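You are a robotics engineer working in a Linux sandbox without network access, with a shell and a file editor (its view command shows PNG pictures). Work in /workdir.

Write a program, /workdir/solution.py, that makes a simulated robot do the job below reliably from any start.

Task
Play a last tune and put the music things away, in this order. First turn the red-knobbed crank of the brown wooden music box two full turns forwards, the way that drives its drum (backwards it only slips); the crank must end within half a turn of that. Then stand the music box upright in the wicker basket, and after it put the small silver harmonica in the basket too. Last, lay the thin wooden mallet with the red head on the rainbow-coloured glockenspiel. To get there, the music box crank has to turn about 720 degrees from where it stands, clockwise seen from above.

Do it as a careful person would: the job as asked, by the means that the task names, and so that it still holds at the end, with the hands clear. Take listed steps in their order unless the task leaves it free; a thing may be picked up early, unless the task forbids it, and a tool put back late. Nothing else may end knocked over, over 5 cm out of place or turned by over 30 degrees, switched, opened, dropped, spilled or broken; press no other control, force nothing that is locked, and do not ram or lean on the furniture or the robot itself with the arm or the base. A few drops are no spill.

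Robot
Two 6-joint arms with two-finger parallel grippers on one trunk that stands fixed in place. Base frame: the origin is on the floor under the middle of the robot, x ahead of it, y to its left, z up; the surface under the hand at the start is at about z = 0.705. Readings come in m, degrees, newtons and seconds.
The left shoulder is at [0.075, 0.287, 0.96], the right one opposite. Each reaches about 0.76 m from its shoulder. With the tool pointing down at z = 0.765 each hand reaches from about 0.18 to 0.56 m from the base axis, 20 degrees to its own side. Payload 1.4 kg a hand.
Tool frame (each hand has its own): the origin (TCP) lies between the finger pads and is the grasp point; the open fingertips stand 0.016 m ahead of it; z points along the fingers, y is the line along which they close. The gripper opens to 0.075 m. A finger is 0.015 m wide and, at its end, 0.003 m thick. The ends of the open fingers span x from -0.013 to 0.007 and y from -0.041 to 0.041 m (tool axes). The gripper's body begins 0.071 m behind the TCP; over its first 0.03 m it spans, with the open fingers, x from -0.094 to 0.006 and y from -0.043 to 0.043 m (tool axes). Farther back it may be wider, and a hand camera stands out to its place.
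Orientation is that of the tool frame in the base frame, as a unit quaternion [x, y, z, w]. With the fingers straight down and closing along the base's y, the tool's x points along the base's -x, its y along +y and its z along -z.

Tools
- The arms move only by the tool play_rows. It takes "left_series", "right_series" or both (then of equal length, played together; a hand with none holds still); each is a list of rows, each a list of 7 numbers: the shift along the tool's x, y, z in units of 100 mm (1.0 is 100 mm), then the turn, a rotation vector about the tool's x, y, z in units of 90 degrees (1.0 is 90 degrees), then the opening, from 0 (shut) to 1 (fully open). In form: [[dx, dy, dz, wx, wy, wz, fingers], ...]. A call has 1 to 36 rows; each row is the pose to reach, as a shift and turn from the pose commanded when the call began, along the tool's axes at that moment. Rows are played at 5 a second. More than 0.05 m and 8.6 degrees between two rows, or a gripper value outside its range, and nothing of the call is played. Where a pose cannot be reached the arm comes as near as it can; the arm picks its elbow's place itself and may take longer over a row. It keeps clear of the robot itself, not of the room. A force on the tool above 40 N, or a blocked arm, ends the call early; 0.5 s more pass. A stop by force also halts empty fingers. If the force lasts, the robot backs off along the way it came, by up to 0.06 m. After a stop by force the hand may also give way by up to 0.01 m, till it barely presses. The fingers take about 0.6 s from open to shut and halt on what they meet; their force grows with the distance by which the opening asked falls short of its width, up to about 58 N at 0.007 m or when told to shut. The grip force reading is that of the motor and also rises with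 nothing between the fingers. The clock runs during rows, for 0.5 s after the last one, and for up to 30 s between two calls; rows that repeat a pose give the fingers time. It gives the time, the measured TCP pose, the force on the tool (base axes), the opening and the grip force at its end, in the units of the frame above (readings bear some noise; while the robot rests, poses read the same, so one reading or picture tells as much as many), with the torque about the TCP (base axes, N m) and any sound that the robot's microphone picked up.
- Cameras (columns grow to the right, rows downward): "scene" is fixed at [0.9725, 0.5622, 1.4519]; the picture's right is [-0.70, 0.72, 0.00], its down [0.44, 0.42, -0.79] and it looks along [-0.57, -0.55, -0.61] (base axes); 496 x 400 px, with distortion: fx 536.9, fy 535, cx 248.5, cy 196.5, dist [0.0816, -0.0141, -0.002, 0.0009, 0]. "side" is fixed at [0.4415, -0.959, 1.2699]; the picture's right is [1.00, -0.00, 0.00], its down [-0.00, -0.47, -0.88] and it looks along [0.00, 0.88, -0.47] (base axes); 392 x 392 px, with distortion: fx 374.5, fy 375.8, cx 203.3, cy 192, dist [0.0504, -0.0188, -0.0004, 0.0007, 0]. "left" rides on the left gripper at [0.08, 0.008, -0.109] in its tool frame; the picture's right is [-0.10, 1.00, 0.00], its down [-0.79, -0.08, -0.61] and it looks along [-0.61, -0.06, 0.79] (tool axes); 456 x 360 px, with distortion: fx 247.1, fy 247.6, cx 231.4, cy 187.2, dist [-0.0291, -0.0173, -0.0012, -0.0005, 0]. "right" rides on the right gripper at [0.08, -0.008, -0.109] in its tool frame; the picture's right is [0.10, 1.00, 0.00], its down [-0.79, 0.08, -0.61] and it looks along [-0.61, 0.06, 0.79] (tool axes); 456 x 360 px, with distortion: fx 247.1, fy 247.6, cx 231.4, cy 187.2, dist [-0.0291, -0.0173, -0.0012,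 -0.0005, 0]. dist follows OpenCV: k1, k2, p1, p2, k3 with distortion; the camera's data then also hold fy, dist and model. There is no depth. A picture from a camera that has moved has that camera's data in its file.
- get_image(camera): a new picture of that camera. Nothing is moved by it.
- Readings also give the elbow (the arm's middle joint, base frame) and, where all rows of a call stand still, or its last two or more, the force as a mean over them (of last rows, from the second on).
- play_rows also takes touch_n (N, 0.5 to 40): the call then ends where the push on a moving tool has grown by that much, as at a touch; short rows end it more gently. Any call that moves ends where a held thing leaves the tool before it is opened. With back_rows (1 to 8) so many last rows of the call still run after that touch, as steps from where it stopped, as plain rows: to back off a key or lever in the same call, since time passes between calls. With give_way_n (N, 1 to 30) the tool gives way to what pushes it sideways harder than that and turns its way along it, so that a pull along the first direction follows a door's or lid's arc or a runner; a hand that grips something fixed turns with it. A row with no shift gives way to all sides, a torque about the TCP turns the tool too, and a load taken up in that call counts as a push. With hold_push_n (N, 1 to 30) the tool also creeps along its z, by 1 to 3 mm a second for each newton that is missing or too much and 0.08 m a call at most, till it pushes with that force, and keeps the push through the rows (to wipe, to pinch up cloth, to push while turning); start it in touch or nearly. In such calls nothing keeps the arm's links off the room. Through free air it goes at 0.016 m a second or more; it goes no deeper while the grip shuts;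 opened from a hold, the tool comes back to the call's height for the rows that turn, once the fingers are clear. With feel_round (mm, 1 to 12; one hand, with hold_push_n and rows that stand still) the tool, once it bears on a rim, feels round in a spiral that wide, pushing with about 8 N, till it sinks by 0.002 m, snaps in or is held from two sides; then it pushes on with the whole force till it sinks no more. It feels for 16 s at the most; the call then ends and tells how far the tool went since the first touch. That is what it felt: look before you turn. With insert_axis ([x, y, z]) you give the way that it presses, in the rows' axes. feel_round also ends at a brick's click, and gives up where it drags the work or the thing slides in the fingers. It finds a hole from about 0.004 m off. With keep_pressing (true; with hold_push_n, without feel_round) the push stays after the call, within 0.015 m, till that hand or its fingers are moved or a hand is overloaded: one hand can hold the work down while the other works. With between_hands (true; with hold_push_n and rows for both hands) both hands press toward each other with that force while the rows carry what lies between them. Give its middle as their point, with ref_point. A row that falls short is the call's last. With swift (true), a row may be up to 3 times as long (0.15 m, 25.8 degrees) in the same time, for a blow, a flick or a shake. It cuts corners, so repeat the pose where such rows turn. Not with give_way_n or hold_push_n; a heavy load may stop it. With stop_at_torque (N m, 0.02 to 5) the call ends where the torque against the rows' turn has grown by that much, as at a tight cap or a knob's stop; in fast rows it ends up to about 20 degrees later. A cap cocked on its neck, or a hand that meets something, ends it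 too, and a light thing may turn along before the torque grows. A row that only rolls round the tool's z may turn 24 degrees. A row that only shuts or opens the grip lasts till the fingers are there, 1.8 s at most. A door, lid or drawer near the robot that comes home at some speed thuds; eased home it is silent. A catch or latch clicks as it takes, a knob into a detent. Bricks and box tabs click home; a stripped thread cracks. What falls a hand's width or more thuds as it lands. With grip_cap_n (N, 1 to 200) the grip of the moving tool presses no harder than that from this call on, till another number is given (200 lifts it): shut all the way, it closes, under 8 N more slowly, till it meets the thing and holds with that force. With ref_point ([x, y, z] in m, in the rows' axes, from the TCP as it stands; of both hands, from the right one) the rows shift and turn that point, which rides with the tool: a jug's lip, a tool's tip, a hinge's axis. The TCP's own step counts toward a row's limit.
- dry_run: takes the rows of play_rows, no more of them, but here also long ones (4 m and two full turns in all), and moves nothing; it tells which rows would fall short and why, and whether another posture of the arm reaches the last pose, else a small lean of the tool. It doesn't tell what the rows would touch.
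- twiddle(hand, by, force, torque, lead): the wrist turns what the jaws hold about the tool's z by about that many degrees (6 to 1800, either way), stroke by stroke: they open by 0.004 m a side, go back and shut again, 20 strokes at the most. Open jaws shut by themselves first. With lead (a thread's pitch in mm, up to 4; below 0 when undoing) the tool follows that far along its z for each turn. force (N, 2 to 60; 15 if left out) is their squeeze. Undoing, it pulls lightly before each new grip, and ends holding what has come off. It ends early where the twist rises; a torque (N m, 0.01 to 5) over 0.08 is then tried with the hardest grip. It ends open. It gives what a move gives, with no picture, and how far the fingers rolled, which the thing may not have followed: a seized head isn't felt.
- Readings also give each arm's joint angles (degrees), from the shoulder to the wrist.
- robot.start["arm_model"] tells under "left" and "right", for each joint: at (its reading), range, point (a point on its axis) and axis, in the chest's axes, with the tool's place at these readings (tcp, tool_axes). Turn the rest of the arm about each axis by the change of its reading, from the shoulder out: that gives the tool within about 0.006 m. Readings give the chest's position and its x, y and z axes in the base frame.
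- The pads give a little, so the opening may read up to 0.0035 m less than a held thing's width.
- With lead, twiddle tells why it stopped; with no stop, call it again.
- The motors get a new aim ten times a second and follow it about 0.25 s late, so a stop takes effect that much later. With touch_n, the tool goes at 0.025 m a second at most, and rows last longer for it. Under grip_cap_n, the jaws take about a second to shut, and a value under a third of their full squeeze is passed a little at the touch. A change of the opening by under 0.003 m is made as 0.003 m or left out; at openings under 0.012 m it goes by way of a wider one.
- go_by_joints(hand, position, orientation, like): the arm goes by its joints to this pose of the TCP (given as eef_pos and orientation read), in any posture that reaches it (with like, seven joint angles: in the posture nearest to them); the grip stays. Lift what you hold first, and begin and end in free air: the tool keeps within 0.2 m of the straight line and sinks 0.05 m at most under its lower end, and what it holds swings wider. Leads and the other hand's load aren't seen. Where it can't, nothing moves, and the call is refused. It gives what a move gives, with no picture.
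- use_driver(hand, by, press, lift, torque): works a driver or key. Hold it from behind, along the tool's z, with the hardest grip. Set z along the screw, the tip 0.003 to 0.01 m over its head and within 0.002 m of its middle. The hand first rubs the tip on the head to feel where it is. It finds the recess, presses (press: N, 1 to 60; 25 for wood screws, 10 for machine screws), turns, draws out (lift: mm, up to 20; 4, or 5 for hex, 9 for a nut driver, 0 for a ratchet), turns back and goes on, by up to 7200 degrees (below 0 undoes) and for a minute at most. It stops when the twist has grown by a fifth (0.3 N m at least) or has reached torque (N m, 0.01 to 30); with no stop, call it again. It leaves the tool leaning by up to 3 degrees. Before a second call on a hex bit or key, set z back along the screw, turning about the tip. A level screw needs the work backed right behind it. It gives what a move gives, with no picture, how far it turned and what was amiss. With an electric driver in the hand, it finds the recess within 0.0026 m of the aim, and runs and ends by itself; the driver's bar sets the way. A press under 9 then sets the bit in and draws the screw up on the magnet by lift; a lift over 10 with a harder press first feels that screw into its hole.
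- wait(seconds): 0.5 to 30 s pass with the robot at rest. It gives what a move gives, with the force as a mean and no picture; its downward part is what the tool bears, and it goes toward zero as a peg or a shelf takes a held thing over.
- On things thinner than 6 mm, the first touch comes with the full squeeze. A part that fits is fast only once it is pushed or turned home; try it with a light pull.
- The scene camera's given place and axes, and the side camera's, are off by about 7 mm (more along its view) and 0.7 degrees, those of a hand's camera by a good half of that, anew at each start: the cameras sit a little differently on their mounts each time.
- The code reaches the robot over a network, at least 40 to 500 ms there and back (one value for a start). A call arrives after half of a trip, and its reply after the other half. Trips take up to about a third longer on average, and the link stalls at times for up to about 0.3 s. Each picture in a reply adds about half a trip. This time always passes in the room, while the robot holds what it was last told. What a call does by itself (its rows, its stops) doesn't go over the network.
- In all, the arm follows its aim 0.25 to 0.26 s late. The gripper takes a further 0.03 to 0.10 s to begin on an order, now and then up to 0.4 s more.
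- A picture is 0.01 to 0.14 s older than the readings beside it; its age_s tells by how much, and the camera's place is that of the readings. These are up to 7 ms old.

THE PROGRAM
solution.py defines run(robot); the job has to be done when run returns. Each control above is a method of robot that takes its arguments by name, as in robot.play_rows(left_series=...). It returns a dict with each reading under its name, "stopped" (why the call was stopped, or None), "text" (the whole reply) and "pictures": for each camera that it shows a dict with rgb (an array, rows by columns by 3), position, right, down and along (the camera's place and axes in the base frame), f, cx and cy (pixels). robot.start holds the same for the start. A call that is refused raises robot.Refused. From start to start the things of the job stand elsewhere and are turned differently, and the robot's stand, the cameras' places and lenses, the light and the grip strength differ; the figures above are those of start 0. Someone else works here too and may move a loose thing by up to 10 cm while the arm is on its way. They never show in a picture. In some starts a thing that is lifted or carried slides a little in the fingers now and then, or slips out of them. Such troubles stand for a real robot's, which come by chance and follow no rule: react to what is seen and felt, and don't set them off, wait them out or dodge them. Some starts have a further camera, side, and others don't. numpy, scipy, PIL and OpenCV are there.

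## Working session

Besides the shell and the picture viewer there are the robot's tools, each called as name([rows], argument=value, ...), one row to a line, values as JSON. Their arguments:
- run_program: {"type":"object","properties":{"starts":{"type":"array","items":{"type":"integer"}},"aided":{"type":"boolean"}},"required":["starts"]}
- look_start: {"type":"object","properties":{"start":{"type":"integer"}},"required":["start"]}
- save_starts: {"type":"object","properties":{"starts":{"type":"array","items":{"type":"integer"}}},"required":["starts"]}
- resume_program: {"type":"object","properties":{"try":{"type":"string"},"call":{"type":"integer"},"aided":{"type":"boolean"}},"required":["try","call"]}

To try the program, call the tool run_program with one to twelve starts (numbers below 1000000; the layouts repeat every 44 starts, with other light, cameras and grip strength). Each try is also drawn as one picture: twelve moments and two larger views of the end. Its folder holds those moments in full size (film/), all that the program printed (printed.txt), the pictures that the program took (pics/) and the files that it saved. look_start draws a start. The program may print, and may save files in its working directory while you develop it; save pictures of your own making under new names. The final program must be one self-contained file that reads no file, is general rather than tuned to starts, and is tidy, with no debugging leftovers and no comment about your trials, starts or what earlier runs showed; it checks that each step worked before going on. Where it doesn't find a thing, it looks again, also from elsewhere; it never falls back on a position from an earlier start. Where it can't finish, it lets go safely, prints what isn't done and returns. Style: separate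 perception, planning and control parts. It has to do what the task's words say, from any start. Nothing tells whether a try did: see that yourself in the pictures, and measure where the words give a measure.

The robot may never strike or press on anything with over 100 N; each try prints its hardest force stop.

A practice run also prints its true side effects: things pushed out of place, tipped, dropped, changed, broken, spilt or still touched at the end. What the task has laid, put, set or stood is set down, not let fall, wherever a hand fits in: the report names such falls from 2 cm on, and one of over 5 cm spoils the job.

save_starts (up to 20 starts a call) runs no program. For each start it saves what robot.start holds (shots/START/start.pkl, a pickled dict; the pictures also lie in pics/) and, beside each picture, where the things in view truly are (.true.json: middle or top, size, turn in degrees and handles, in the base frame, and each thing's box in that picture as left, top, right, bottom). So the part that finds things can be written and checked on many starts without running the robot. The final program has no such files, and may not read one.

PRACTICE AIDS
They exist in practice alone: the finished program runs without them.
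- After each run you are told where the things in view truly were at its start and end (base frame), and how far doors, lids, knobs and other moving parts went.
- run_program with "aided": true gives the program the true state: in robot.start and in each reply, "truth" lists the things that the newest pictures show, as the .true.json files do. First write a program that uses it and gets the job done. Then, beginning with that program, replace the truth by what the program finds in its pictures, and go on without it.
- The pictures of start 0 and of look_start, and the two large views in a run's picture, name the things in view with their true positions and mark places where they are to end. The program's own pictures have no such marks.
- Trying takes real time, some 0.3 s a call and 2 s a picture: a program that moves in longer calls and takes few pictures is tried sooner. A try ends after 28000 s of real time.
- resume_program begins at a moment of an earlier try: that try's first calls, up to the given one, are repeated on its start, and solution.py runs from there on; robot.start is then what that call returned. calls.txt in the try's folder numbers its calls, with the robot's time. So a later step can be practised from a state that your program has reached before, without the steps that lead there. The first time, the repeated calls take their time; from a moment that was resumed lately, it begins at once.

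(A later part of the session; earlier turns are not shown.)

```bash
cd /workdir; cat dev/src/00_head.py dev/src/10_geometry.py dev/src/60_control.py; cat dev/ed.py dev/build.sh dev/par.sh
```

```text
"""Wind the music box, put it and the harmonica in the basket, and lay the mallet on the glockenspiel."""

import collections
import copy
import functools
import itertools
from dataclasses import dataclass

import cv2
import numpy as np
from scipy import ndimage
from scipy.spatial.transform import Rotation
# ======================================================================================
# Geometry. Frames are 4 x 4 matrices; lengths are in metres and angles in radians.
# All helpers also take stacks of frames.
# ======================================================================================

X, Y, Z = np.eye(3)
DEG = np.pi / 180


def unit(v):
    return v / np.maximum(np.linalg.norm(v, axis=-1, keepdims=True), 1e-12)


def wrap(angle):
    return (angle + np.pi) % (2 * np.pi) - np.pi


def vector(x, y, z):
    return np.stack(np.broadcast_arrays(x, y, z), -1).astype(float)


def shift(offset):
    frame = np.broadcast_to(np.eye(4), np.shape(offset)[:-1] + (4, 4)).copy()
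    frame[..., :3, 3] = offset
    return frame


def turn(axis, angle):
    """The frame that turns by an angle about an axis through the origin."""
    rotvec = np.asarray(axis) * np.asarray(angle, float)[..., None]
    frame = shift(np.zeros_like(rotvec))
    if rotvec.size:
        frame[..., :3, :3] = Rotation.from_rotvec(rotvec.reshape(-1, 3)).as_matrix().reshape(frame[..., :3, :3].shape)
    return frame


def from_axes(axes, position):
    frame = shift(position)
    frame[:3, :3] = Rotation.from_matrix(np.transpose(axes)).as_matrix()
    return frame


def level(x, y, z, yaw):
    return shift(vector(x, y, z)) @ turn(Z, yaw)


def downward(yaw, tilt=0.0):
    """A tool with its fingers down, tilted about the line along which they close."""
    return turn(Z, yaw) @ turn(Y, np.pi - np.asarray(tilt))


def inverse(frame):
    back = np.zeros_like(frame)
    back[..., :3, :3] = np.swapaxes(frame[..., :3, :3], -1, -2)
    back[..., 3, 3] = 1
    return back @ shift(-frame[..., :3, 3])


def carry(frame, points):
    """Points given in a frame, expressed in that frame's parent."""
    return np.asarray(points) @ np.swapaxes(frame[..., :3, :3], -1, -2) + frame[..., None, :3, 3]


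def from_twist(twist):
    return shift(twist[..., :3]) @ turn(twist[..., 3:], 1.0)


def to_twist(frame):
    rotvec = Rotation.from_matrix(frame[..., :3, :3].reshape(-1, 3, 3)).as_rotvec()
    return np.concatenate([frame[..., :3, 3], rotvec.reshape(frame.shape[:-2] + (3,))], -1)


def apart(first, second):
    """The distance and the angle between two frames."""
    twist = to_twist(inverse(first) @ second)
    return np.linalg.norm(twist[..., :3], axis=-1), np.linalg.norm(twist[..., 3:], axis=-1)


def yaw_of(frame):
    return np.arctan2(frame[..., 1, 0], frame[..., 0, 0])


def tilt_of(frame):
    return np.arccos(np.clip(frame[..., 2, 2], -1, 1))


def grid(*ranges):
    """All combinations of the given values, as one flat array for each range."""
    return [values.ravel() for values in np.meshgrid(*ranges, indexing="ij")]


def block(xs, ys, zs):
    return np.stack(grid(xs, ys, zs), -1)


def lathe(profile, sides=20):
    """Corners of a round solid about the z axis, from (height, radius) pairs."""
    around = np.linspace(0, 2 * np.pi, sides, endpoint=False)
    return np.vstack([vector(radius * np.cos(around), radius * np.sin(around), z) for z, radius in profile])
# ======================================================================================
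# Control: moves and pictures
# ======================================================================================

class Setback(Exception):
    """A step did not go as planned; it may be tried anew."""


class Obstructed(Setback):
    """Something held the arm up."""


class Unfinished(Exception):
    """The job cannot be taken further."""


class Rig:
    """Moves the arms and takes pictures, and passes all that they tell on to the world.

    The soft joints trail their commands. So each command leads by as much as friction holds the joint
    back, and by as much as the joint gives under the music box (per metre of lever)."""
    FRICTION = np.radians([0.15, 0.7, 0.35, 0.2, 0.2, 0.22])
    GIVE = np.radians([0, 3.3, 3.3, 12, 13, 0])
    ROW_UNITS = np.repeat([10, 2 / np.pi], 3)
    MOST_ROWS = 36

    def __init__(self, robot, world):
        self.robot, self.world = robot, world
        self.aims = {side: self._as_read(side) for side in world.arms}
        self.leads = {side: np.zeros(6) for side in world.arms}
        self.openings = dict.fromkeys(world.arms, 1.0)

    def _as_read(self, side, offset=0):
        return self.world.arms[side].pose(self.world.belief.joints[side] + offset)

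    def _support(self, side, joints):
        """What the commands need on top for the joints to bear their load."""
        if self.world.held_by(side) != BOX:
            return np.zeros_like(joints)
        middle = carry(inverse(self.world.tool(side)) @ self.world.frame(BOX), [0.035 * Z])
        nudged = heights(self.world.arms[side].pose(joints[..., None, :] + 1e-4 * np.eye(7, 6, -1)), middle)[..., 0]
        return self.GIVE * (nudged[..., 1:] - nudged[..., :1]) / 1e-4

    def _play(self, side, tools, **options):
        """Command a row of tool frames. Returns whether all were within reach."""
        twists = to_twist(inverse(self.aims[side]) @ tools)
        rows = [[*(twist * self.ROW_UNITS).tolist(), self.openings[side]] for twist in twists]
        try:
            readings = self.robot.play_rows(**{f"{side}_series": rows}, **options)
        except self.robot.Refused as refusal:
            self.aims[side] = self._as_read(side)
            raise Setback(f"a move was refused: {refusal}") from None
        self.world.feel(readings)
        if readings["stopped"]:
            self.aims[side], self.leads[side] = self._as_read(side), np.zeros(6)
            raise Obstructed(f"the {side} arm was {readings['stopped']}")
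        reached = "out of reach" not in readings["text"] and apart(tools[-1], self._as_read(side))[0] < 0.12
        offset = self.leads[side] + self._support(side, self.world.belief.joints[side])
        self.aims[side] = tools[-1] if reached else self._as_read(side, offset)
        return reached

    def follow(self, side, path, stride=0.04, unload=False, extra=0):
        """Go through a row of true joint angles, in steps of about this length. When unloading, the weight of a
        held thing is by and by left to what it stands on."""
        arm, belief = self.world.arms[side], self.world.belief
        path = np.vstack([belief.joints[side], (path - belief.error(side)).clip(arm.low + DEG, arm.high - DEG)])
        path = resample(path, np.abs(np.diff(path, axis=0)).max(1) / 0.005)
        leads = [self.leads[side]]
        for step in np.diff(path, axis=0):
            leads.append(np.clip(leads[-1] + 3 * step, -self.FRICTION, self.FRICTION))
        self.leads[side] = leads[-1]
        progress = np.linspace(0, 1, len(path))[:, None]
        commands = path + leads + (1 - unload * progress) * self._support(side, path) + progress * extra
        commands = np.vstack([arm.solve(self.aims[side]), commands[1:].clip(arm.low + DEG / 2, arm.high - DEG / 2)])
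        distance, angle = apart(arm.pose(commands[:-1]), arm.pose(commands[1:]))
        commands = resample(commands, np.maximum(distance / stride, angle / min(8 * DEG, 5 * stride)))
        tools = arm.pose(np.vstack([commands[1:], commands[-1]]))
        for first in range(0, len(tools), self.MOST_ROWS):
            if not self._play(side, tools[first:first + self.MOST_ROWS]):
                if apart(arm.pose(path[-1]), self._as_read(side))[0] > 0.01:
                    raise Setback(f"the {side} arm fell short")
                break

    def lag(self, side, joints):
        """How far the tool is from the place that these joint angles give it."""
        return apart(self.world.arms[side].pose(joints), self.world.tool(side))[0]

    def settle(self, side, joints, tries=2, leeway=0.003):
        """Take out the lag by leading the commands further and further."""
        extra = 0
        for _ in range(tries):
            if self.lag(side, joints) < leeway:
                break
            self.follow(side, [joints], 0.01, extra=extra)
            extra = np.clip(extra + joints - self.world.joints(side), -10 * DEG, 10 * DEG)

    def aim_fingers(self, side, width):
        """Have the fingers go to a width during the next move."""
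        self.openings[side] = min(width / FULL_OPENING, 1.0)

    def fingers(self, side, width, force=200):
        self.aim_fingers(side, width)
        self._play(side, np.array([self.aims[side]] * 3), grip_cap_n=force)
        return self.world.widths[side]

    def views(self, *cameras):
        return [self.world.develop(camera, self.robot.get_image(camera=camera)["pictures"][camera])
                for camera in cameras]


def resample(path, lengths):
    """Points along a path, evenly spaced and at most 1 apart, given the length of each of its pieces."""
    marks = np.r_[0, np.cumsum(lengths + 1e-9)]
    places = np.linspace(0, marks[-1], int(marks[-1]) + 2)
    return np.stack([np.interp(places, marks, column) for column in path.T], 1)
def sub(f,a,b,n=1):
    f='/workdir/dev/'+f;s=open(f).read();assert s.count(a)>=1,(f,a);open(f,'w').write(s.replace(a,b) if n==0 else s.replace(a,b,n))
def between(f,a,b,new):
    f='/workdir/dev/'+f;s=open(f).read();i=s.index(a);j=s.index(b,i);open(f,'w').write(s[:i]+new+s[j:])
cd /workdir/dev; python -c "
import core,sys
s=core.src().replace('\n\n\n\n','\n\n\n')
open('/workdir/solution.py','w').write(s+(open('rec.py').read() if len(sys.argv)<2 else ''))" $1; python -m py_compile ../solution.py; wc -l ../solution.py
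export OMP_NUM_THREADS=1 OPENBLAS_NUM_THREADS=1; f=$1; shift; (timeout 560 python $f 0 "$@" > o0.txt 2>&1 &  timeout 560 python $f 1 "$@" > o1.txt 2>&1; wait); cat o0.txt o1.txt | sort -n -s
```

```bash
cd /workdir; cat dev/src/47_world.py dev/src/45_belief.py
```

```text
def lying(place, yaw):
    """The uncertainty of a thing that lies level."""
    return np.array([place, place, 0.0007, 0.3 * DEG, 0.3 * DEG, yaw * DEG])


def within(frame, half, points):
    """Whether points lie over a rectangle about a frame's origin."""
    return (np.abs(carry(inverse(frame), points)[..., :2]) < half).all(-1)


class World:
    """What the pictures and readings tell about the arms and the things."""
    HELD = np.array([0.003, 0.003, 0.003, 3 * DEG, 3 * DEG, 3 * DEG])
    NEUTRAL, ENOUGH, SURE = 0.4, 0.12, 0.68
    CELL = 0.01
    CELLS = vector(np.arange(0.1, 1.1, CELL)[:, None], np.arange(-0.7, 0.8, CELL), TABLE)

    def __init__(self, start):
        self.arms = {side: Arm(model, start["chest position"]) for side, model in start["arm_model"].items()}
        self.cameras = list(start["pictures"])
        self.belief = Belief(self.arms, self.cameras)
        self.patterns = {shape: Pattern(shape) for shape in (*SHAPES.values(), *UPENDED.values())}
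        self.looks = {name: [shape] for name, shape in SHAPES.items()}
        self.table_colours = {camera: [] for camera in self.cameras}
        self.widths, self.crank, self.footprints = {}, None, []
        self.seen_bare = np.zeros(self.CELLS.shape[:2])
        self.random = np.random.default_rng(0)
        self.feel(start)

    def feel(self, readings):
        for side, arm in self.arms.items():
            axes = Rotation.from_quat(readings[f"{side}_orientation"]).as_matrix().T
            self.belief.move(side, arm.solve(from_axes(axes, readings[f"{side}_eef_pos"])))
            self.widths[side] = readings[f"{side}_gripper_width"]

    def joints(self, side):
        return self.belief.joints[side] + self.belief.error(side)

    def tool(self, side):
        return self.belief.tool(side)

    def frame(self, name):
        return self.belief.thing(name)

    def held_by(self, side):
        return next((name for name, holder in self.belief.holders.items() if holder == side), None)

    def resting(self):
        """The frames of all known things that no hand holds."""
        return {name: self.frame(name) for name, holder in self.belief.holders.items() if holder is None}

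    def support(self, name, place):
        """What a thing at this place lies on: its name (None for the table) and its height."""
        things = self.resting()
        if name != BASKET and BASKET in things and within(things[BASKET], BASKET_INSIDE, [place])[0]:
            return BASKET, TABLE + BASKET_FLOOR
        if name == MALLET and GLOCKENSPIEL in things and within(things[GLOCKENSPIEL], (0.1, 0.055), [place])[0]:
            return GLOCKENSPIEL, TABLE + BAR_TOP
        return None, TABLE

    def on_host(self, name):
        return name in self.resting() and self.support(name, self.frame(name)[:3, 3])[0] == HOSTS[name]

    def on_table(self, points):
        """Whether points lie over the part of the table that things have been seen to rest on and between."""
        places = self.footprints + [frame[:2, 3] for frame in self.resting().values()]
        hull = cv2.convexHull(np.vstack(places).astype(np.float32))[:, 0]
        outward = unit((np.roll(hull, -1, 0) - hull)[:, ::-1] * [1, -1])
        return (points[..., :2] @ outward.T < (hull * outward).sum(1) + 0.01).all(-1)

    def bare(self, points):
        """Whether some picture has shown nothing but table top under these points."""
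        cells = np.round((points[..., :2] - self.CELLS[0, 0, :2]) / self.CELL).astype(int)
        cells = cells.clip(0, np.array(self.seen_bare.shape) - 1)
        return self.seen_bare[cells[..., 0], cells[..., 1]] > 0.5

    def laid(self, name, frame):
        return level(*frame[:2, 3], self.support(name, frame[:3, 3])[1], yaw_of(frame))

    def take(self, name, side, grip):
        """Attach a thing to a hand. The jaws centre it and line it up, but leave it where it is along their faces."""
        off = to_twist(inverse(self.tool(side)) @ self.frame(name) @ grip) * [1, 0, 1, 0, 1, 0]
        self.belief.anchor(name, from_twist(off) @ inverse(grip), self.HELD, side)

    def leave(self, name, dropped=False):
        self.belief.anchor(name, self.laid(name, self.frame(name)), lying(0.03, 20) if dropped else lying(0.006, 6))
        if dropped and name in UPENDED:
            self.looks[name] = [SHAPES[name], UPENDED[name]]

    def slide(self, frames):
        for name, frame in frames.items():
            if not np.allclose(frame, self.frame(name)):
                self.belief.anchor(name, frame, lying(0.008, 4))

    def develop(self, camera, picture):
        """A view of a picture in which the robot's own parts are left out."""
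        view = View(camera, picture)
        colours = self.table_colours[camera]
        if view.table is not None:
            colours.append(view.table)
        view.table = np.median(colours, 0) if colours else typical("table")
        if camera in self.arms and self.widths[camera] > 0.95 * FULL_OPENING:
            self._fit_fingers(view)
        eye = inverse(self.belief.camera(view))
        for side in self.arms:
            view = view.without(eye, self._arm_solids(side, side == camera), 3)
        bare = sample(view.likeness("table") * view.free, view.project(eye, self.CELLS), cv2.BORDER_CONSTANT)
        self.seen_bare = np.maximum(self.seen_bare, ndimage.uniform_filter(bare, 3))
        return view

    def _fit_fingers(self, view):
        tips = copy.copy(view)
        tips.free = view.free * (np.arange(len(view.free)) < 0.755 * len(view.free))[:, None]
        frame, doubt = self.belief.expect(view, view.camera)
        fit = fit_outline(tips, finger_shape(self.widths[view.camera]), frame, frame, doubt, (16, 11, 7, 5, 3, 3, 3))
        if fit and fit.quality > 0.7:
            self.belief.absorb(view, view.camera, fit)

    def _arm_solids(self, side, hand_only):
        solids = [corners for _, corners in finger_shape(self.widths[side]).parts]
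        solids.append(block((-0.094, 0.006), 0.05 * BOTH, (-0.058, -0.101)))
        if hand_only:
            return [carry(self.tool(side), corners) for corners in solids]
        solids.append(block((-0.09, 0.1), 0.025 * BOTH, (-0.09, -0.135)))
        ball = 0.045 * lathe([(-0.9, 0.5), (0, 1), (0.9, 0.5)], 8)
        bones = np.vstack([self.arms[side].skeleton(self.joints(side)), carry(self.tool(side), [[-0.044, 0, -0.1]])])
        return ([carry(self.tool(side), corners) for corners in solids]
                + [np.vstack([ball + first, ball + second]) for first, second in zip(bones, bones[1:])])

    def _unobstructed(self, view, name):
        """The view without those parts of other things that could stand in front of this one."""
        base = self.frame(name)[2, 3] if name in self.belief.anchors else TABLE
        height = base + 0.6 * SHAPES[name].corners[:, 2].max()
        solids = [carry(self.frame(other), slab_points([piece])) for other in self.belief.anchors if other != name
                  for piece in SLABS[other]]
        solids = [np.maximum(corners, [-np.inf, -np.inf, height]) for corners in solids
                  if corners[:, 2].max() > height + 0.01]
        return view.without(inverse(self.belief.camera(view)), solids, 1)

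    def _match(self, belief, view, name, fresh):
        """Lay a thing over a view near where a belief expects it, and correct the belief by that.
        Returns how well it matches, from 0 to 1, and how much this view counts. A fresh find has to
        match by both its colours and its outline; elsewhere the outline counts most."""
        shape, pattern = belief.shapes[name], self.patterns[belief.shapes[name]]
        expected, doubt = belief.expect(view, name)
        frame = expected
        if pattern.shown(view, frame) < 0.2:
            return 0.0, 0.0
        for scale in () if fresh else (1.3, 0.4):
            draws = self.random.normal(size=(250, 6)) * np.linspace(0, scale, 250)[:, None] ** 0.5
            frames = frame @ from_twist(draws @ np.linalg.cholesky(doubt).T)
            offsets = to_twist(inverse(expected) @ frames)
            surprises = (offsets @ np.linalg.inv(doubt) * offsets).sum(1)
            frame = frames[np.argmax(pattern.score(view, frames) - 0.006 * surprises)]
        inside = belief.holders[name] is None and self.support(name, belief.thing(name)[:3, 3])[0] == BASKET
        ground = shape.border or ("wicker" if inside else "table")
        fit = fit_outline(view, shape, frame, expected, doubt, (11, 7, 5, 3, 3), ground)
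        shown = pattern.shown(view, fit.frame) if fit else 0
        if shown < 0.2:
            return 0.0, 0.0
        offset = to_twist(inverse(expected) @ fit.frame)
        surprise = max(offset @ np.linalg.solve(doubt, offset) - 16, 0)
        score = max(pattern.score(view, fit.frame) / shown, 0)
        match = np.sqrt(score * fit.quality) if fresh else 0.3 * score + 0.7 * fit.quality
        match *= np.exp(-surprise / 40)
        if match > self.NEUTRAL + 0.05 and fit.quality > 0.45:
            belief.absorb(view, name, fit)
        return match, min(shown, fit.share) * min(1, fit.count / 80) ** 0.5

    def _weigh(self, belief, views, name, found=None):
        """The evidence of all views for a belief about a thing, and how much they count in all."""
        matches, weights = np.transpose([self._match(belief, view, name, view is found)
                                         for view in sorted(views, key=lambda view: view is not found)])
        return weights @ (matches - self.NEUTRAL), weights.sum()

    def _track(self, name, views):
        """The best belief about a thing near its known place, with its evidence and the views' weight."""
        trials = [self.belief.fork({name: shape}) for shape in self.looks[name]]
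        for trial in trials:
            trial.loosen(name, self.HELD if trial.holders[name] else lying(0.001, 0.6))
        return max([(trial, *self._weigh(trial, views, name)) for trial in trials], key=lambda result: result[1])

    def _search(self, name, views):
        """Beliefs about a thing wherever a view seems to show it, each with its evidence."""
        for view, shape in itertools.product(views, self.looks[name]):
            for frame in self.patterns[shape].search(view, self.belief.camera(view), TABLE, 2):
                if self._possible(name, frame):
                    trial = self.belief.fork({name: shape})
                    trial.anchor(name, self.laid(name, frame), lying(0.04, 8))
                    yield trial, self._weigh(trial, views, name, view)[0]

    def locate(self, name, views, lost=False):
        """Bring a thing's frame up to date, searching the views if it seems to be elsewhere.
        Returns whether it was seen."""
        views = [self._unobstructed(view, name) for view in views]
        known, held = name in self.belief.anchors, self.belief.holders.get(name)
        best, evidence, weight = self._track(name, views) if known else (None, 0.0, 0.0)
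        doubtful = evidence < (self.SURE - self.NEUTRAL) * weight if weight > 0.25 else lost or not known
        if doubtful and not held:
            bar = max(evidence + 0.1, 1.5 * self.ENOUGH) if known else self.ENOUGH
            for trial, support in self._search(name, views):
                if support > bar:
                    best, evidence, bar = trial, support, support
        if evidence > 0:
            self._adopt(best, name)
        if evidence > 3 * self.ENOUGH and not held:
            self.footprints.append(carry(self.frame(name), slab_points(SLABS[name]))[:, :2])
        return evidence > self.ENOUGH / 2

    def _adopt(self, belief, name):
        """Take over a belief. A thing that looks the same both ways round keeps the way it had."""
        two_way = name in (BASKET, HARMONICA) and name in self.belief.anchors
        if two_way and apart(self.frame(name), belief.thing(name))[1] > np.pi / 2:
            belief.anchor(name, belief.thing(name) @ turn(Z, np.pi), lying(0.004, 2))
        self.belief = belief

    def _possible(self, name, frame):
        """A thing cannot lie in the middle of another one, unless that is meant to take it."""
        others = [(place, 0.7 * np.abs(SHAPES[other].corners).max(0)[:2]) for other, place in self.resting().items()
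                  if other not in (name, HOSTS.get(name))]
        return name == BASKET or not any(within(place, half, [frame[:3, 3]])[0] for place, half in others)

    def read_crank(self, views, middle):
        """Find the crank's angle, within half a turn of the given one, as that at which its knob looks red."""
        cranks = middle + np.arange(-180, 180, 2) * DEG
        knobs = shift(knob_place(cranks))
        core = lathe([(-0.008, 0.004), (0, 0.005), (0.007, 0.004)], 6)
        scores, weights = np.zeros((2, len(cranks)))
        for view in views:
            eye = inverse(self.belief.camera(view))
            others = [carry(frame, corners) for name, frame in self.resting().items()
                      for colour, corners in SHAPES[name].parts if colour == "red"]
            frame = eye @ self.frame(BOX)
            aside = unit(np.cross(inverse(frame)[:3, 3] - CRANK_AXLE, Z))
            flanks = BOTH[:, None, None] * 1.9 * KNOB_RADIUS * aside + vector(0, 0, [-0.006, 0, 0.006])
            redness = view.likeness("red") * view.free
            dimmed = redness * (0.6 + 0.4 * view.without(eye, others, 2).free)
            inner, outer = (view.project(frame @ knobs, points) for points in (core, flanks.reshape(-1, 3)))
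            weight = np.mean(view.focus) / np.linalg.norm(frame[:3, 3])
            scores += weight * sample(dimmed, inner, cv2.BORDER_CONSTANT).mean(1)
            scores -= weight * 0.7 * sample(redness, outer).mean(1)
            weights += weight * (0.3 + 0.7 * sample(view.free, inner, cv2.BORDER_CONSTANT).mean(1))
        scores = ndimage.gaussian_filter1d(scores / weights, 2, mode="wrap")
        if scores.max() < 0.3:
            return False
        offsets = wrap(cranks - cranks[scores.argmax()])
        peak = np.clip(scores - 0.6 * scores.max(), 0, None) * (np.abs(offsets) < 25 * DEG)
        self.crank = cranks[scores.argmax()] + np.average(offsets, weights=peak)
        return True
# ======================================================================================
# Perception: what all pictures and readings tell together
# ======================================================================================

class Belief:
    """A Kalman filter over the errors of the arms' readings, of the cameras' places, and the things' frames.

    Each arm has a lasting bias in its joints and a slack that changes as it moves. A thing's frame is a
    twist away from its anchor, which is fixed in the room or in the hand that holds it."""
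    BIAS, SLACK = np.radians([1.0, 1.0, 1.5, 2.5, 2.5, 2.5]), np.full(6, 0.4 * DEG)
    HAND_CAMERA = np.array([0.004, 0.004, 0.006, 0.5 * DEG, 0.5 * DEG, 0.5 * DEG])
    FIXED_CAMERA = np.array([0.008, 0.008, 0.015, 0.8 * DEG, 0.8 * DEG, 0.8 * DEG])
    FIT_NOISE = np.diag([0.0007, 0.0007, 0.0007, 0.25 * DEG, 0.25 * DEG, 0.25 * DEG]) ** 2
    FIT_WEIGHT = 0.25

    def __init__(self, arms, cameras):
        self.arms = arms
        spreads = {camera: self.HAND_CAMERA if camera in arms else self.FIXED_CAMERA for camera in cameras}
        spreads.update({(side, "bias"): self.BIAS for side in arms})
        spreads.update({(side, "slack"): self.SLACK for side in arms})
        spreads.update({name: np.zeros(6) for name in SHAPES})
        self.rows = {key: row for row, key in enumerate(spreads)}
        self.state = np.zeros((len(spreads), 6))
        self.doubt = np.diag(np.concatenate(list(spreads.values())) ** 2)
        self.joints, self.anchors, self.holders, self.shapes = {}, {}, {}, dict(SHAPES)

    def fork(self, shapes=()):
        other = copy.copy(self)
        other.__dict__.update({key: value.copy() for key, value in vars(self).items()})
        other.shapes.update(shapes)
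        return other

    def _part(self, key, state=None):
        return (self.state if state is None else state)[..., self.rows[key], :]

    def _fade(self, key, kept, spread):
        """Keep a share of what is known about one part, and add the given uncertainty."""
        span = slice(6 * self.rows[key], 6 * self.rows[key] + 6)
        self.state[self.rows[key]] *= kept
        self.doubt[span] *= kept
        self.doubt[:, span] *= kept
        self.doubt[span, span] += np.diag(spread) ** 2

    def move(self, side, joints):
        kept = np.exp(-np.linalg.norm(joints - self.joints.get(side, joints)) / (90 * DEG))
        self._fade((side, "slack"), kept, self.SLACK * np.sqrt(1 - kept ** 2))
        self.joints[side] = joints

    def anchor(self, name, frame, spread, holder=None):
        self._fade(name, 0, spread)
        self.anchors[name], self.holders[name] = frame, holder

    def loosen(self, name, spread):
        self._fade(name, 1, spread)

    def error(self, side, state=None):
        return self._part((side, "bias"), state) + self._part((side, "slack"), state)

    def tool(self, side, state=None):
        return self.arms[side].pose(self.joints[side] + self.error(side, state))

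    def thing(self, name, state=None):
        frame = self.anchors[name] @ from_twist(self._part(name, state))
        return self.tool(self.holders[name], state) @ frame if self.holders[name] else frame

    def camera(self, view, state=None):
        frame = view.given @ from_twist(self._part(view.camera, state))
        if view.camera in self.arms:
            read = self.arms[view.camera].pose(self.joints[view.camera])
            return self.tool(view.camera, state) @ inverse(read) @ frame
        return frame

    def _linearise(self, view, target):
        """The frame of a thing or a hand in a camera's axes, and how it changes with the state."""
        step, size = 1e-5, self.state.size
        states = self.state + step * np.eye(size + 1, size, -1).reshape(size + 1, -1, 6)
        frames = inverse(self.camera(view, states)) @ (self.tool if target in self.arms else self.thing)(target, states)
        return frames[0], to_twist(inverse(frames[0]) @ frames[1:]).T / step

    def expect(self, view, target):
        frame, slope = self._linearise(view, target)
        return frame, slope @ self.doubt @ slope.T + self.FIT_NOISE

    def absorb(self, view, target, fit):
        soften = np.linalg.inv(np.eye(6) / self.FIT_WEIGHT + fit.information @ self.FIT_NOISE)
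        information, pull, before = soften @ fit.information, soften @ fit.pull, self.state
        for _ in range(2):
            frame, slope = self._linearise(view, target)
            miss = to_twist(inverse(frame) @ fit.frame) + slope @ (self.state - before).ravel()
            gain = self.doubt @ slope.T @ np.linalg.inv(np.eye(6) + information @ slope @ self.doubt @ slope.T)
            self.state = before + (gain @ (information @ miss + pull)).reshape(-1, 6)
        doubt = self.doubt - gain @ information @ slope @ self.doubt
        self.doubt = (doubt + doubt.T) / 2
```

```bash
cd /workdir; cat dev/src/55_plans.py
```

```text
# ======================================================================================
# Planning: where to take hold of things, where to set them down, and how to turn the crank
# ======================================================================================

@dataclass(frozen=True, eq=False)
class Grip:
    """The tool's frame in a thing's frame, the width that it holds and the opening with which it comes."""
    frame: np.ndarray
    width: float
    opening: float
    cost: float = 0.0


def box_grips():
    """The wooden case is wider than the jaws, so the box is held by its gear housing."""
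    grips = [Grip(shift([0.026, 0.011, 0.074]) @ downward(0, tilt * DEG), 0.0295, 0.052, cost)
             for tilt, cost in ((10, 0), (25, 0.1), (38, 0.3), (48, 0.7))]
    return grips + [Grip(shift([0.028, 0.011, 0.076]) @ downward(np.pi, 8 * DEG), 0.0295, 0.052, 0.4)]


def rod_grips(middle, offsets, width, opening, gap):
    """Grips across a long thing, with the fingertips this far above the table."""
    grips = []
    for offset, tilt, yaw in zip(*grid(offsets, np.radians([0, 15, 30, -12, -24]), [0, np.pi])):
        frame = downward(yaw, tilt)
        place = shift([middle + offset, 0, gap - carry(frame, finger_tips(0))[:, 2].min()])
        grips.append(Grip(place @ frame, width, opening, (offset / 0.04) ** 2 + (tilt / (45 * DEG)) ** 2))
    return sorted(grips, key=lambda grip: grip.cost)


def rim_grips():
    frames = []
    for quarter, along, flip in zip(*grid(range(4), np.linspace(-1, 1, 9), BOTH)):
        depth, length = np.roll(BASKET_INSIDE, quarter)
        frames.append(turn(Z, quarter * np.pi / 2) @ shift([depth + 0.018, along * (length - 0.025), 0.118])
                      @ downward(flip * np.pi / 2))
    return [Grip(frame, 0.018, 0.056) for frame in frames]


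GRIPS = {BOX: box_grips(), BASKET: rim_grips(),
         HARMONICA: rod_grips(0, [0, -0.02, 0.02, -0.036, 0.036], 0.0245, 0.054, 0.003),
         MALLET: rod_grips(0.035, [0, -0.025, 0.015], 0.007, 0.04, 0.0)}
# The harmonica can also be pushed sideways, with the front edges of the open fingers.
PUSHES = [Grip(downward(yaw) @ shift([-0.0195, aside, -0.0225]), 0.05, 0.05, abs(aside) / 0.04)
          for yaw in np.pi / 2 * BOTH for aside in (0, -0.012, 0.012)]
# Light things line up with the jaws, so the hand may come at them a little askew, at a cost.
SKEWS = [(np.eye(4), 0.0),
         *((turn(axis, sign * angle * DEG), 1.0) for axis, angle in ((X, 15), (Z, 20)) for sign in BOTH)]
# By how much the hand may lean away from a grip to reach it: with ease, and at the most.
PICK_LEAN = {BOX: np.radians([9, 24]), HARMONICA: np.radians([9, 22]), MALLET: np.radians([15, 34]),
             BASKET: np.radians([14, 32])}
PLACE_LEAN = {BOX: np.radians([8, 18]), HARMONICA: np.radians([16, 34]), MALLET: np.radians([24, 50])}
LET_GO = 0.016
BASKET_LEEWAY = 0.035


@dataclass
class Way:
    """A hand and a grip, the frame in which it comes (in the thing's frame), and where the thing goes."""
    cost: float
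    side: str
    grip: Grip
    approach: np.ndarray = None
    goal: np.ndarray = None


def cheapest(ways):
    return min((way for way in ways if way and np.isfinite(way.cost)), key=lambda way: way.cost, default=None)


def obstacles_of(things, *ignored):
    return TRUNK + [(frame @ piece, half) for name, frame in things.items() if name not in ignored
                    for piece, half in SLABS[name]]


def with_basket_moved(things, offset):
    return {name: shift(offset) @ frame if within(things[BASKET], BASKET_INSIDE, [frame[:3, 3]])[0] else frame
            for name, frame in things.items()}


def goals(name, host):
    """Frames in which a thing is in the basket or on the glockenspiel, and what speaks against each."""
    if name == MALLET:
        y, yaw, flip = grid([0, -0.008, 0.008, -0.016, 0.016], np.radians([0, -12, 12]), [0, np.pi])
        return host @ level(-0.018 * np.cos(flip), y, BAR_TOP, yaw + flip), (y / 0.012) ** 2 + (yaw / (20 * DEG)) ** 2
    x, y, yaw = grid(np.arange(-0.12, 0.121, 0.015), np.arange(-0.064, 0.065, 0.016), np.arange(0, 360, 15) * DEG)
    frames = np.random.default_rng(0).permutation(level(x, y, BASKET_FLOOR, yaw))
    frames = frames[within(np.eye(4), BASKET_INSIDE - 0.008, carry(frames, slab_points(SLABS[name][:1]))).all(1)]
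    return host @ frames, np.zeros(len(frames))


class Mover:
    """Plans how things are moved, by rating many grips and places. `things` maps names to frames."""
    STAGING_COST, PUSH_COST, NO_ROOM_COST = 2.5, 2.5, 12.0

    def __init__(self, world, reach):
        self.world, self.reach = world, reach
        self.shunned = collections.Counter()  # extra costs for grips, and for deliveries, that have not worked

    def grips(self, name):
        """The grips of a thing; of the box, those in whose way the knob does not stand."""
        def unblocked(grip):
            x, y, _ = carry(inverse(grip.frame), [knob_place(self.world.crank)])[0]
            return x > 0.02 or abs(y) + KNOB_RADIUS < grip.opening / 2 or abs(y) > grip.opening / 2 + 0.024

        return [grip for grip in GRIPS[name] if name != BOX or unblocked(grip)]

    def pick_costs(self, name, side, opening, tools, things):
        return self.reach[side].rate(tools, Body.empty(opening), obstacles_of(things, name), PICK_LEAN[name])

    def place_costs(self, name, side, grip, frames, things, keep=None):
        body = Body.holding(name, inverse(grip.frame), grip.width + LET_GO)
        obstacles = obstacles_of(things, name, *[GLOCKENSPIEL] * (name == MALLET))
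        return self.reach[side].rate(frames @ grip.frame, body, obstacles, PLACE_LEAN[name], keep)

    def picks(self, name, things):
        """All ways to take hold of a thing where it is, the best first."""
        options = []
        for grip in self.grips(name):
            for skew, cost in SKEWS if name in (HARMONICA, MALLET) else SKEWS[:1]:
                approach = shift(grip.frame[:3, 3]) @ skew @ shift(-grip.frame[:3, 3]) @ grip.frame
                tips = finger_tips(grip.opening)
                approach[2, 3] += carry(grip.frame, tips)[:, 2].min() - carry(approach, tips)[:, 2].min()
                options.append((grip, approach, grip.cost + cost))
        ways = []
        for side in self.reach:
            for opening in sorted({grip.opening for grip, _, _ in options}):
                alike = [option for option in options if option[0].opening == opening]
                costs = self.pick_costs(name, side, opening, things[name] @ [option[1] for option in alike], things)
                ways += [Way(cost + extra + self.shunned[side, grip], side, grip, approach)
                         for cost, (grip, approach, extra) in zip(costs, alike) if np.isfinite(cost)]
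        return sorted(ways, key=lambda way: way.cost)

    def least_pick_cost(self, name, things):
        return min([way.cost for way in self.picks(name, things)[:1]] + [self.NO_ROOM_COST])

    def room_for_harmonica(self, things):
        """A function that tells what it will cost to add the harmonica with the box in a given frame,
        and the least that this can be."""
        things = {name: frame for name, frame in things.items() if name != BOX}
        frames, options = goals(HARMONICA, things[BASKET])[0], []
        plain = [grip for grip in GRIPS[HARMONICA]
                 if grip.frame[0, 3] == 0 and grip.frame[0, 2] >= 0 and grip.frame[1, 1] > 0]
        for side, grip in itertools.product(self.reach, plain):
            costs = grip.cost + self.place_costs(HARMONICA, side, grip, frames, things, 200)
            body = Body.holding(HARMONICA, inverse(grip.frame), grip.width + LET_GO)
            fine = np.flatnonzero(costs < 6)[:50]
            if len(fine):
                tools = self.reach[side].column(frames[fine] @ grip.frame, body, np.array([0, 0.3]))[0]
                options.append((costs[fine], tools, body))

        def cost_with(box):
            solids = [(box @ piece, half) for piece, half in SLABS[BOX]]
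            return min([np.maximum(costs, gap_cost(clearance(tools, body.balls, solids).min(1))).min()
                        for costs, tools, body in options] + [self.NO_ROOM_COST])

        return cost_with, min([costs.min() for costs, _, _ in options] + [self.NO_ROOM_COST])

    def finisher(self, name, things, gap=0.0):
        """A function that gives the best way for a hand and a grip to set a thing on its host, or None.
        The thing may be let go at a small gap above it."""
        frames, against = goals(name, shift(gap * Z) @ things[HOSTS[name]])
        room, least = self.room_for_harmonica(things) if name == BOX else (lambda frame: 0, 0)
        room_at = functools.cache(lambda i: room(frames[i]))

        @functools.cache
        def finish(side, grip, near=None):
            costs = against + self.place_costs(name, side, grip, frames, things, 250)
            if near:
                distance, angle = apart(frames @ grip.frame, self.world.tool(side))
                costs += 2 * distance + 0.3 * angle
            best = Way(np.inf, side, grip)
            for i in np.argsort(costs)[:100]:
                if not costs[i] + least < best.cost - 0.1:
                    break
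                best = cheapest([best, Way(costs[i] + room_at(i), side, grip, goal=frames[i])])
            return cheapest([best])

        return finish

    def finishes(self, name, finish):
        """The ways to set a thing on its host with its plainest grips, the best first."""
        ways = [finish(side, grip) for side in self.reach for grip in self.grips(name)[:14]]
        return sorted(filter(None, ways), key=lambda way: way.cost + way.grip.cost)

    def spots(self, name, things):
        """Frames in which a thing would stand free on the table."""
        random = np.random.default_rng(0)
        x, y = random.uniform((0.25, -0.45), (0.56, 0.45), (8000, 2)).T
        frames = level(x, y, TABLE, random.uniform(0, 2 * np.pi, len(x)))
        outline = slab_points(SLABS[name][:1 if name == BOX else None], 0.04)
        places = carry(frames, outline)
        free = self.world.on_table(places) & (self.world.bare(places) | within(things[name], 0.12, places))
        frames = frames[free.all(1) & ~within(things[BASKET], BASKET_OUTSIDE, frames[:, :3, 3])]
        return frames[clearance(frames, as_balls(outline), obstacles_of(things, name)) > 0.015][:400]

    def staging(self, name, things, picks, finishes, further=None):
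        """The best way to move a thing to a spot on the table from which it can be taken to its host.
        `further` gives the costs of other work that is to be done there."""
        spots = self.spots(name, things)
        onward = np.full(len(spots), 30.0 if further else np.inf)
        for way in finishes[:6]:
            again = self.pick_costs(name, way.side, way.grip.opening, spots @ way.grip.frame, things)
            onward = np.minimum(onward, way.cost + way.grip.cost + again)
        onward += self.STAGING_COST + (further(spots) if further else 0)
        ways = []
        for pick in picks[:6] if len(spots) else ():
            costs = pick.cost + onward + self.place_costs(name, pick.side, pick.grip, spots, things)
            ways.append(Way(costs.min(), pick.side, pick.grip, pick.approach, spots[costs.argmin()]))
        return cheapest(ways)

    def transfer(self, name, things):
        """The best next move of a thing: to its host, or to a spot from which it can be taken there."""
        picks, finish, best = self.picks(name, things), self.finisher(name, things), None
        for pick in picks[:40]:
            if best and pick.cost > best.cost - 0.2:
                break
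            way = finish(pick.side, pick.grip)
            best = cheapest([best, way and Way(pick.cost + way.cost, pick.side, pick.grip, pick.approach, way.goal)])
        if picks and not (best and best.cost < picks[0].cost + self.STAGING_COST):
            best = cheapest([best, self.staging(name, things, picks, self.finishes(name, finish))])
        return best

    def push(self, name, things):
        """A push that brings a hemmed-in harmonica to where it is much easier to take, or None."""
        best, least = None, self.least_pick_cost(name, things) if name == HARMONICA else 0
        outline = slab_points(SLABS[name], 0.02)
        for side, grip in itertools.product(self.reach, PUSHES) if least > self.PUSH_COST else ():
            approach = grip.frame @ shift(-0.014 * X)
            frames = things[name] @ shift(np.outer(np.arange(9) * 0.03, grip.frame[:3, 0]))
            tools = np.vstack([things[name] @ approach[None], frames[1:] @ grip.frame])
            core = carry(frames, 0.7 * outline)
            free = (self.world.bare(core) | within(things[name], (0.06, 0.04), core)).all(1)
            free &= self.world.on_table(frames[:, :3, 3])
            free &= clearance(frames, as_balls(outline), obstacles_of(things, name)) > 0.005
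            costs = np.where(free, self.pick_costs(name, side, grip.opening, tools, things), np.inf)
            costs = np.maximum.accumulate(costs) / 2 + grip.cost + self.PUSH_COST + self.shunned[side, grip]
            for frame, cost in zip(frames[1:], costs[1:]):
                if cost < least:
                    cost += self.least_pick_cost(name, {**things, name: frame})
                    if cost < least - 0.2:
                        best, least = Way(cost, side, grip, approach, frame), cost
        return best

    def drag(self, things, offset, known_free=False):
        """The best way to slide the basket by its rim, pulling as nearly in line with its middle as can be."""
        basket, moved = things[BASKET], with_basket_moved(things, offset)
        outline = slab_points(SLABS[BASKET], 0.03)
        swept = carry(shift(np.outer([0.5, 1], offset)) @ basket, outline).reshape(-1, 3)
        swept = swept[~within(basket, BASKET_OUTSIDE + 0.012, swept)]
        others = obstacles_of({name: frame for name, frame in things.items() if moved[name] is frame})
        borne = self.world.on_table(carry(moved[BASKET], block(0.06 * BOTH, 0.06 * BOTH, [0]))).all()
        free = known_free or borne and self.world.bare(swept).all()
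        if not free or clearance(np.eye(4), as_balls(swept), others) < 0.012:
            return None
        tools = basket @ [grip.frame for grip in GRIPS[BASKET]]
        lever = np.cross(tools[:, :3, 3] - basket[:3, 3], unit(offset))[:, 2]
        ways = []
        for side in self.reach:
            costs = (lever / 0.05) ** 2 + np.maximum(self.pick_costs(BASKET, side, 0.056, tools, things),
                                                     self.pick_costs(BASKET, side, 0.056, shift(offset) @ tools, moved))
            costs += [self.shunned[side, grip] for grip in GRIPS[BASKET]]
            grip = GRIPS[BASKET][costs.argmin()]
            ways.append(Way(costs.min(), side, grip, grip.frame, moved[BASKET]))
        return cheapest(ways)

    def basket_aid(self, names, things, so_far):
        """A slide of the basket that makes these things much easier to put in, or None. The basket may be
        too far off for the hands, or leave them no room next to a thing."""
        pushes = {name: self.push(name, things) for name in names}

        def pick_cost(state):
            return sum(min(self.least_pick_cost(name, state), push.cost if push else np.inf)
                       for name, push in pushes.items())

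        def place_cost(state):
            ways = self.finishes(names[0], self.finisher(names[0], state))
            return ways[0].cost + ways[0].grip.cost if ways else 2 * self.NO_ROOM_COST

        picking, placing = pick_cost(things), place_cost(things) + self.shunned[names[0]]
        basket, options = things[BASKET], []
        to_shoulders = [reach.arm.points[0, :2] - basket[:2, 3] for reach in self.reach.values()]
        nearer = unit(min(to_shoulders, key=np.linalg.norm))
        for distance, angle in zip(*grid([BASKET_LEEWAY - 0.005, 0.06, 0.085, 0.11], np.arange(0, 360, 22.5) * DEG)):
            offset = distance * turn(Z, yaw_of(basket) + angle)[:3, 0]
            effort = 1.5 + 10 * distance + 1.5 * (np.linalg.norm(so_far + offset) > BASKET_LEEWAY)
            relief = placing * min(offset[:2] @ nearer / 0.07, 1)
            way = self.drag(things, offset) if effort < max(relief, 0) + picking * (picking > 2) else None
            if way:
                cost = effort + 0.5 * way.cost + pick_cost(with_basket_moved(things, offset))
                options.append((cost - relief, cost, offset, way))
        best, least = None, picking + placing
        for _, cost, offset, way in sorted(options, key=lambda option: option[0])[:10]:
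            if cost + 0.3 < least:
                cost += place_cost(with_basket_moved(things, offset))
                if cost < least:
                    best, least = way, cost
        return best


@dataclass
class Stroke:
    side: str
    cranks: np.ndarray
    flip: float


class Winder:
    """Plans strokes in which the knob rides between the half open fingers."""
    KNOB_IN_TOOL, OPENING, LAG = np.array([-0.01, 0, 0.003]), 0.0315, 17 * DEG

    def __init__(self, reach):
        self.reach = reach
        self.body = Body(hand_balls(self.OPENING), self.KNOB_IN_TOOL[None])

    def tools(self, box, cranks, flip):
        return box @ shift(knob_place(cranks)) @ downward(cranks + flip) @ shift(-self.KNOB_IN_TOOL)

    def _costs(self, side, boxes, cranks, flip, things):
        tools = self.tools(boxes[:, None], cranks, flip).reshape(-1, 4, 4)
        costs = self.reach[side].rate(tools, self.body, obstacles_of(things, BOX), np.radians([20, 42]))
        return costs.reshape(len(boxes), len(cranks))

    def turn_costs(self, boxes, things):
        """How hard the worst stretch of a full turn is for a box in each of these frames."""
        cranks = np.arange(0, 360, 30) * DEG
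        costs = np.array([self._costs(side, boxes, cranks, flip, things) for side in self.reach for flip in (0, np.pi)])
        return np.maximum(costs, np.roll(costs, 1, -1)).min(0).max(-1)

    def stroke(self, things, crank, goal, last_side):
        """The stroke that takes the knob farthest toward a crank angle, or None."""
        span = min(abs(goal - crank) + self.LAG, 220 * DEG)
        steps = np.linspace(0, span, int(span / (6 * DEG)) + 2)
        cranks, best, most = crank + np.sign(goal - crank) * steps, None, 0
        for side in self.reach:
            for flip in (0, np.pi):
                costs = np.maximum.accumulate(self._costs(side, things[BOX][None], cranks, flip, things)[0])
                gains = (steps - self.LAG) / (1 + 0.2 * costs) * (1 if side == last_side else 0.5)
                if gains.max() > most:
                    best, most = Stroke(side, cranks[:gains.argmax() + 1], flip), gains.max()
        return best
```

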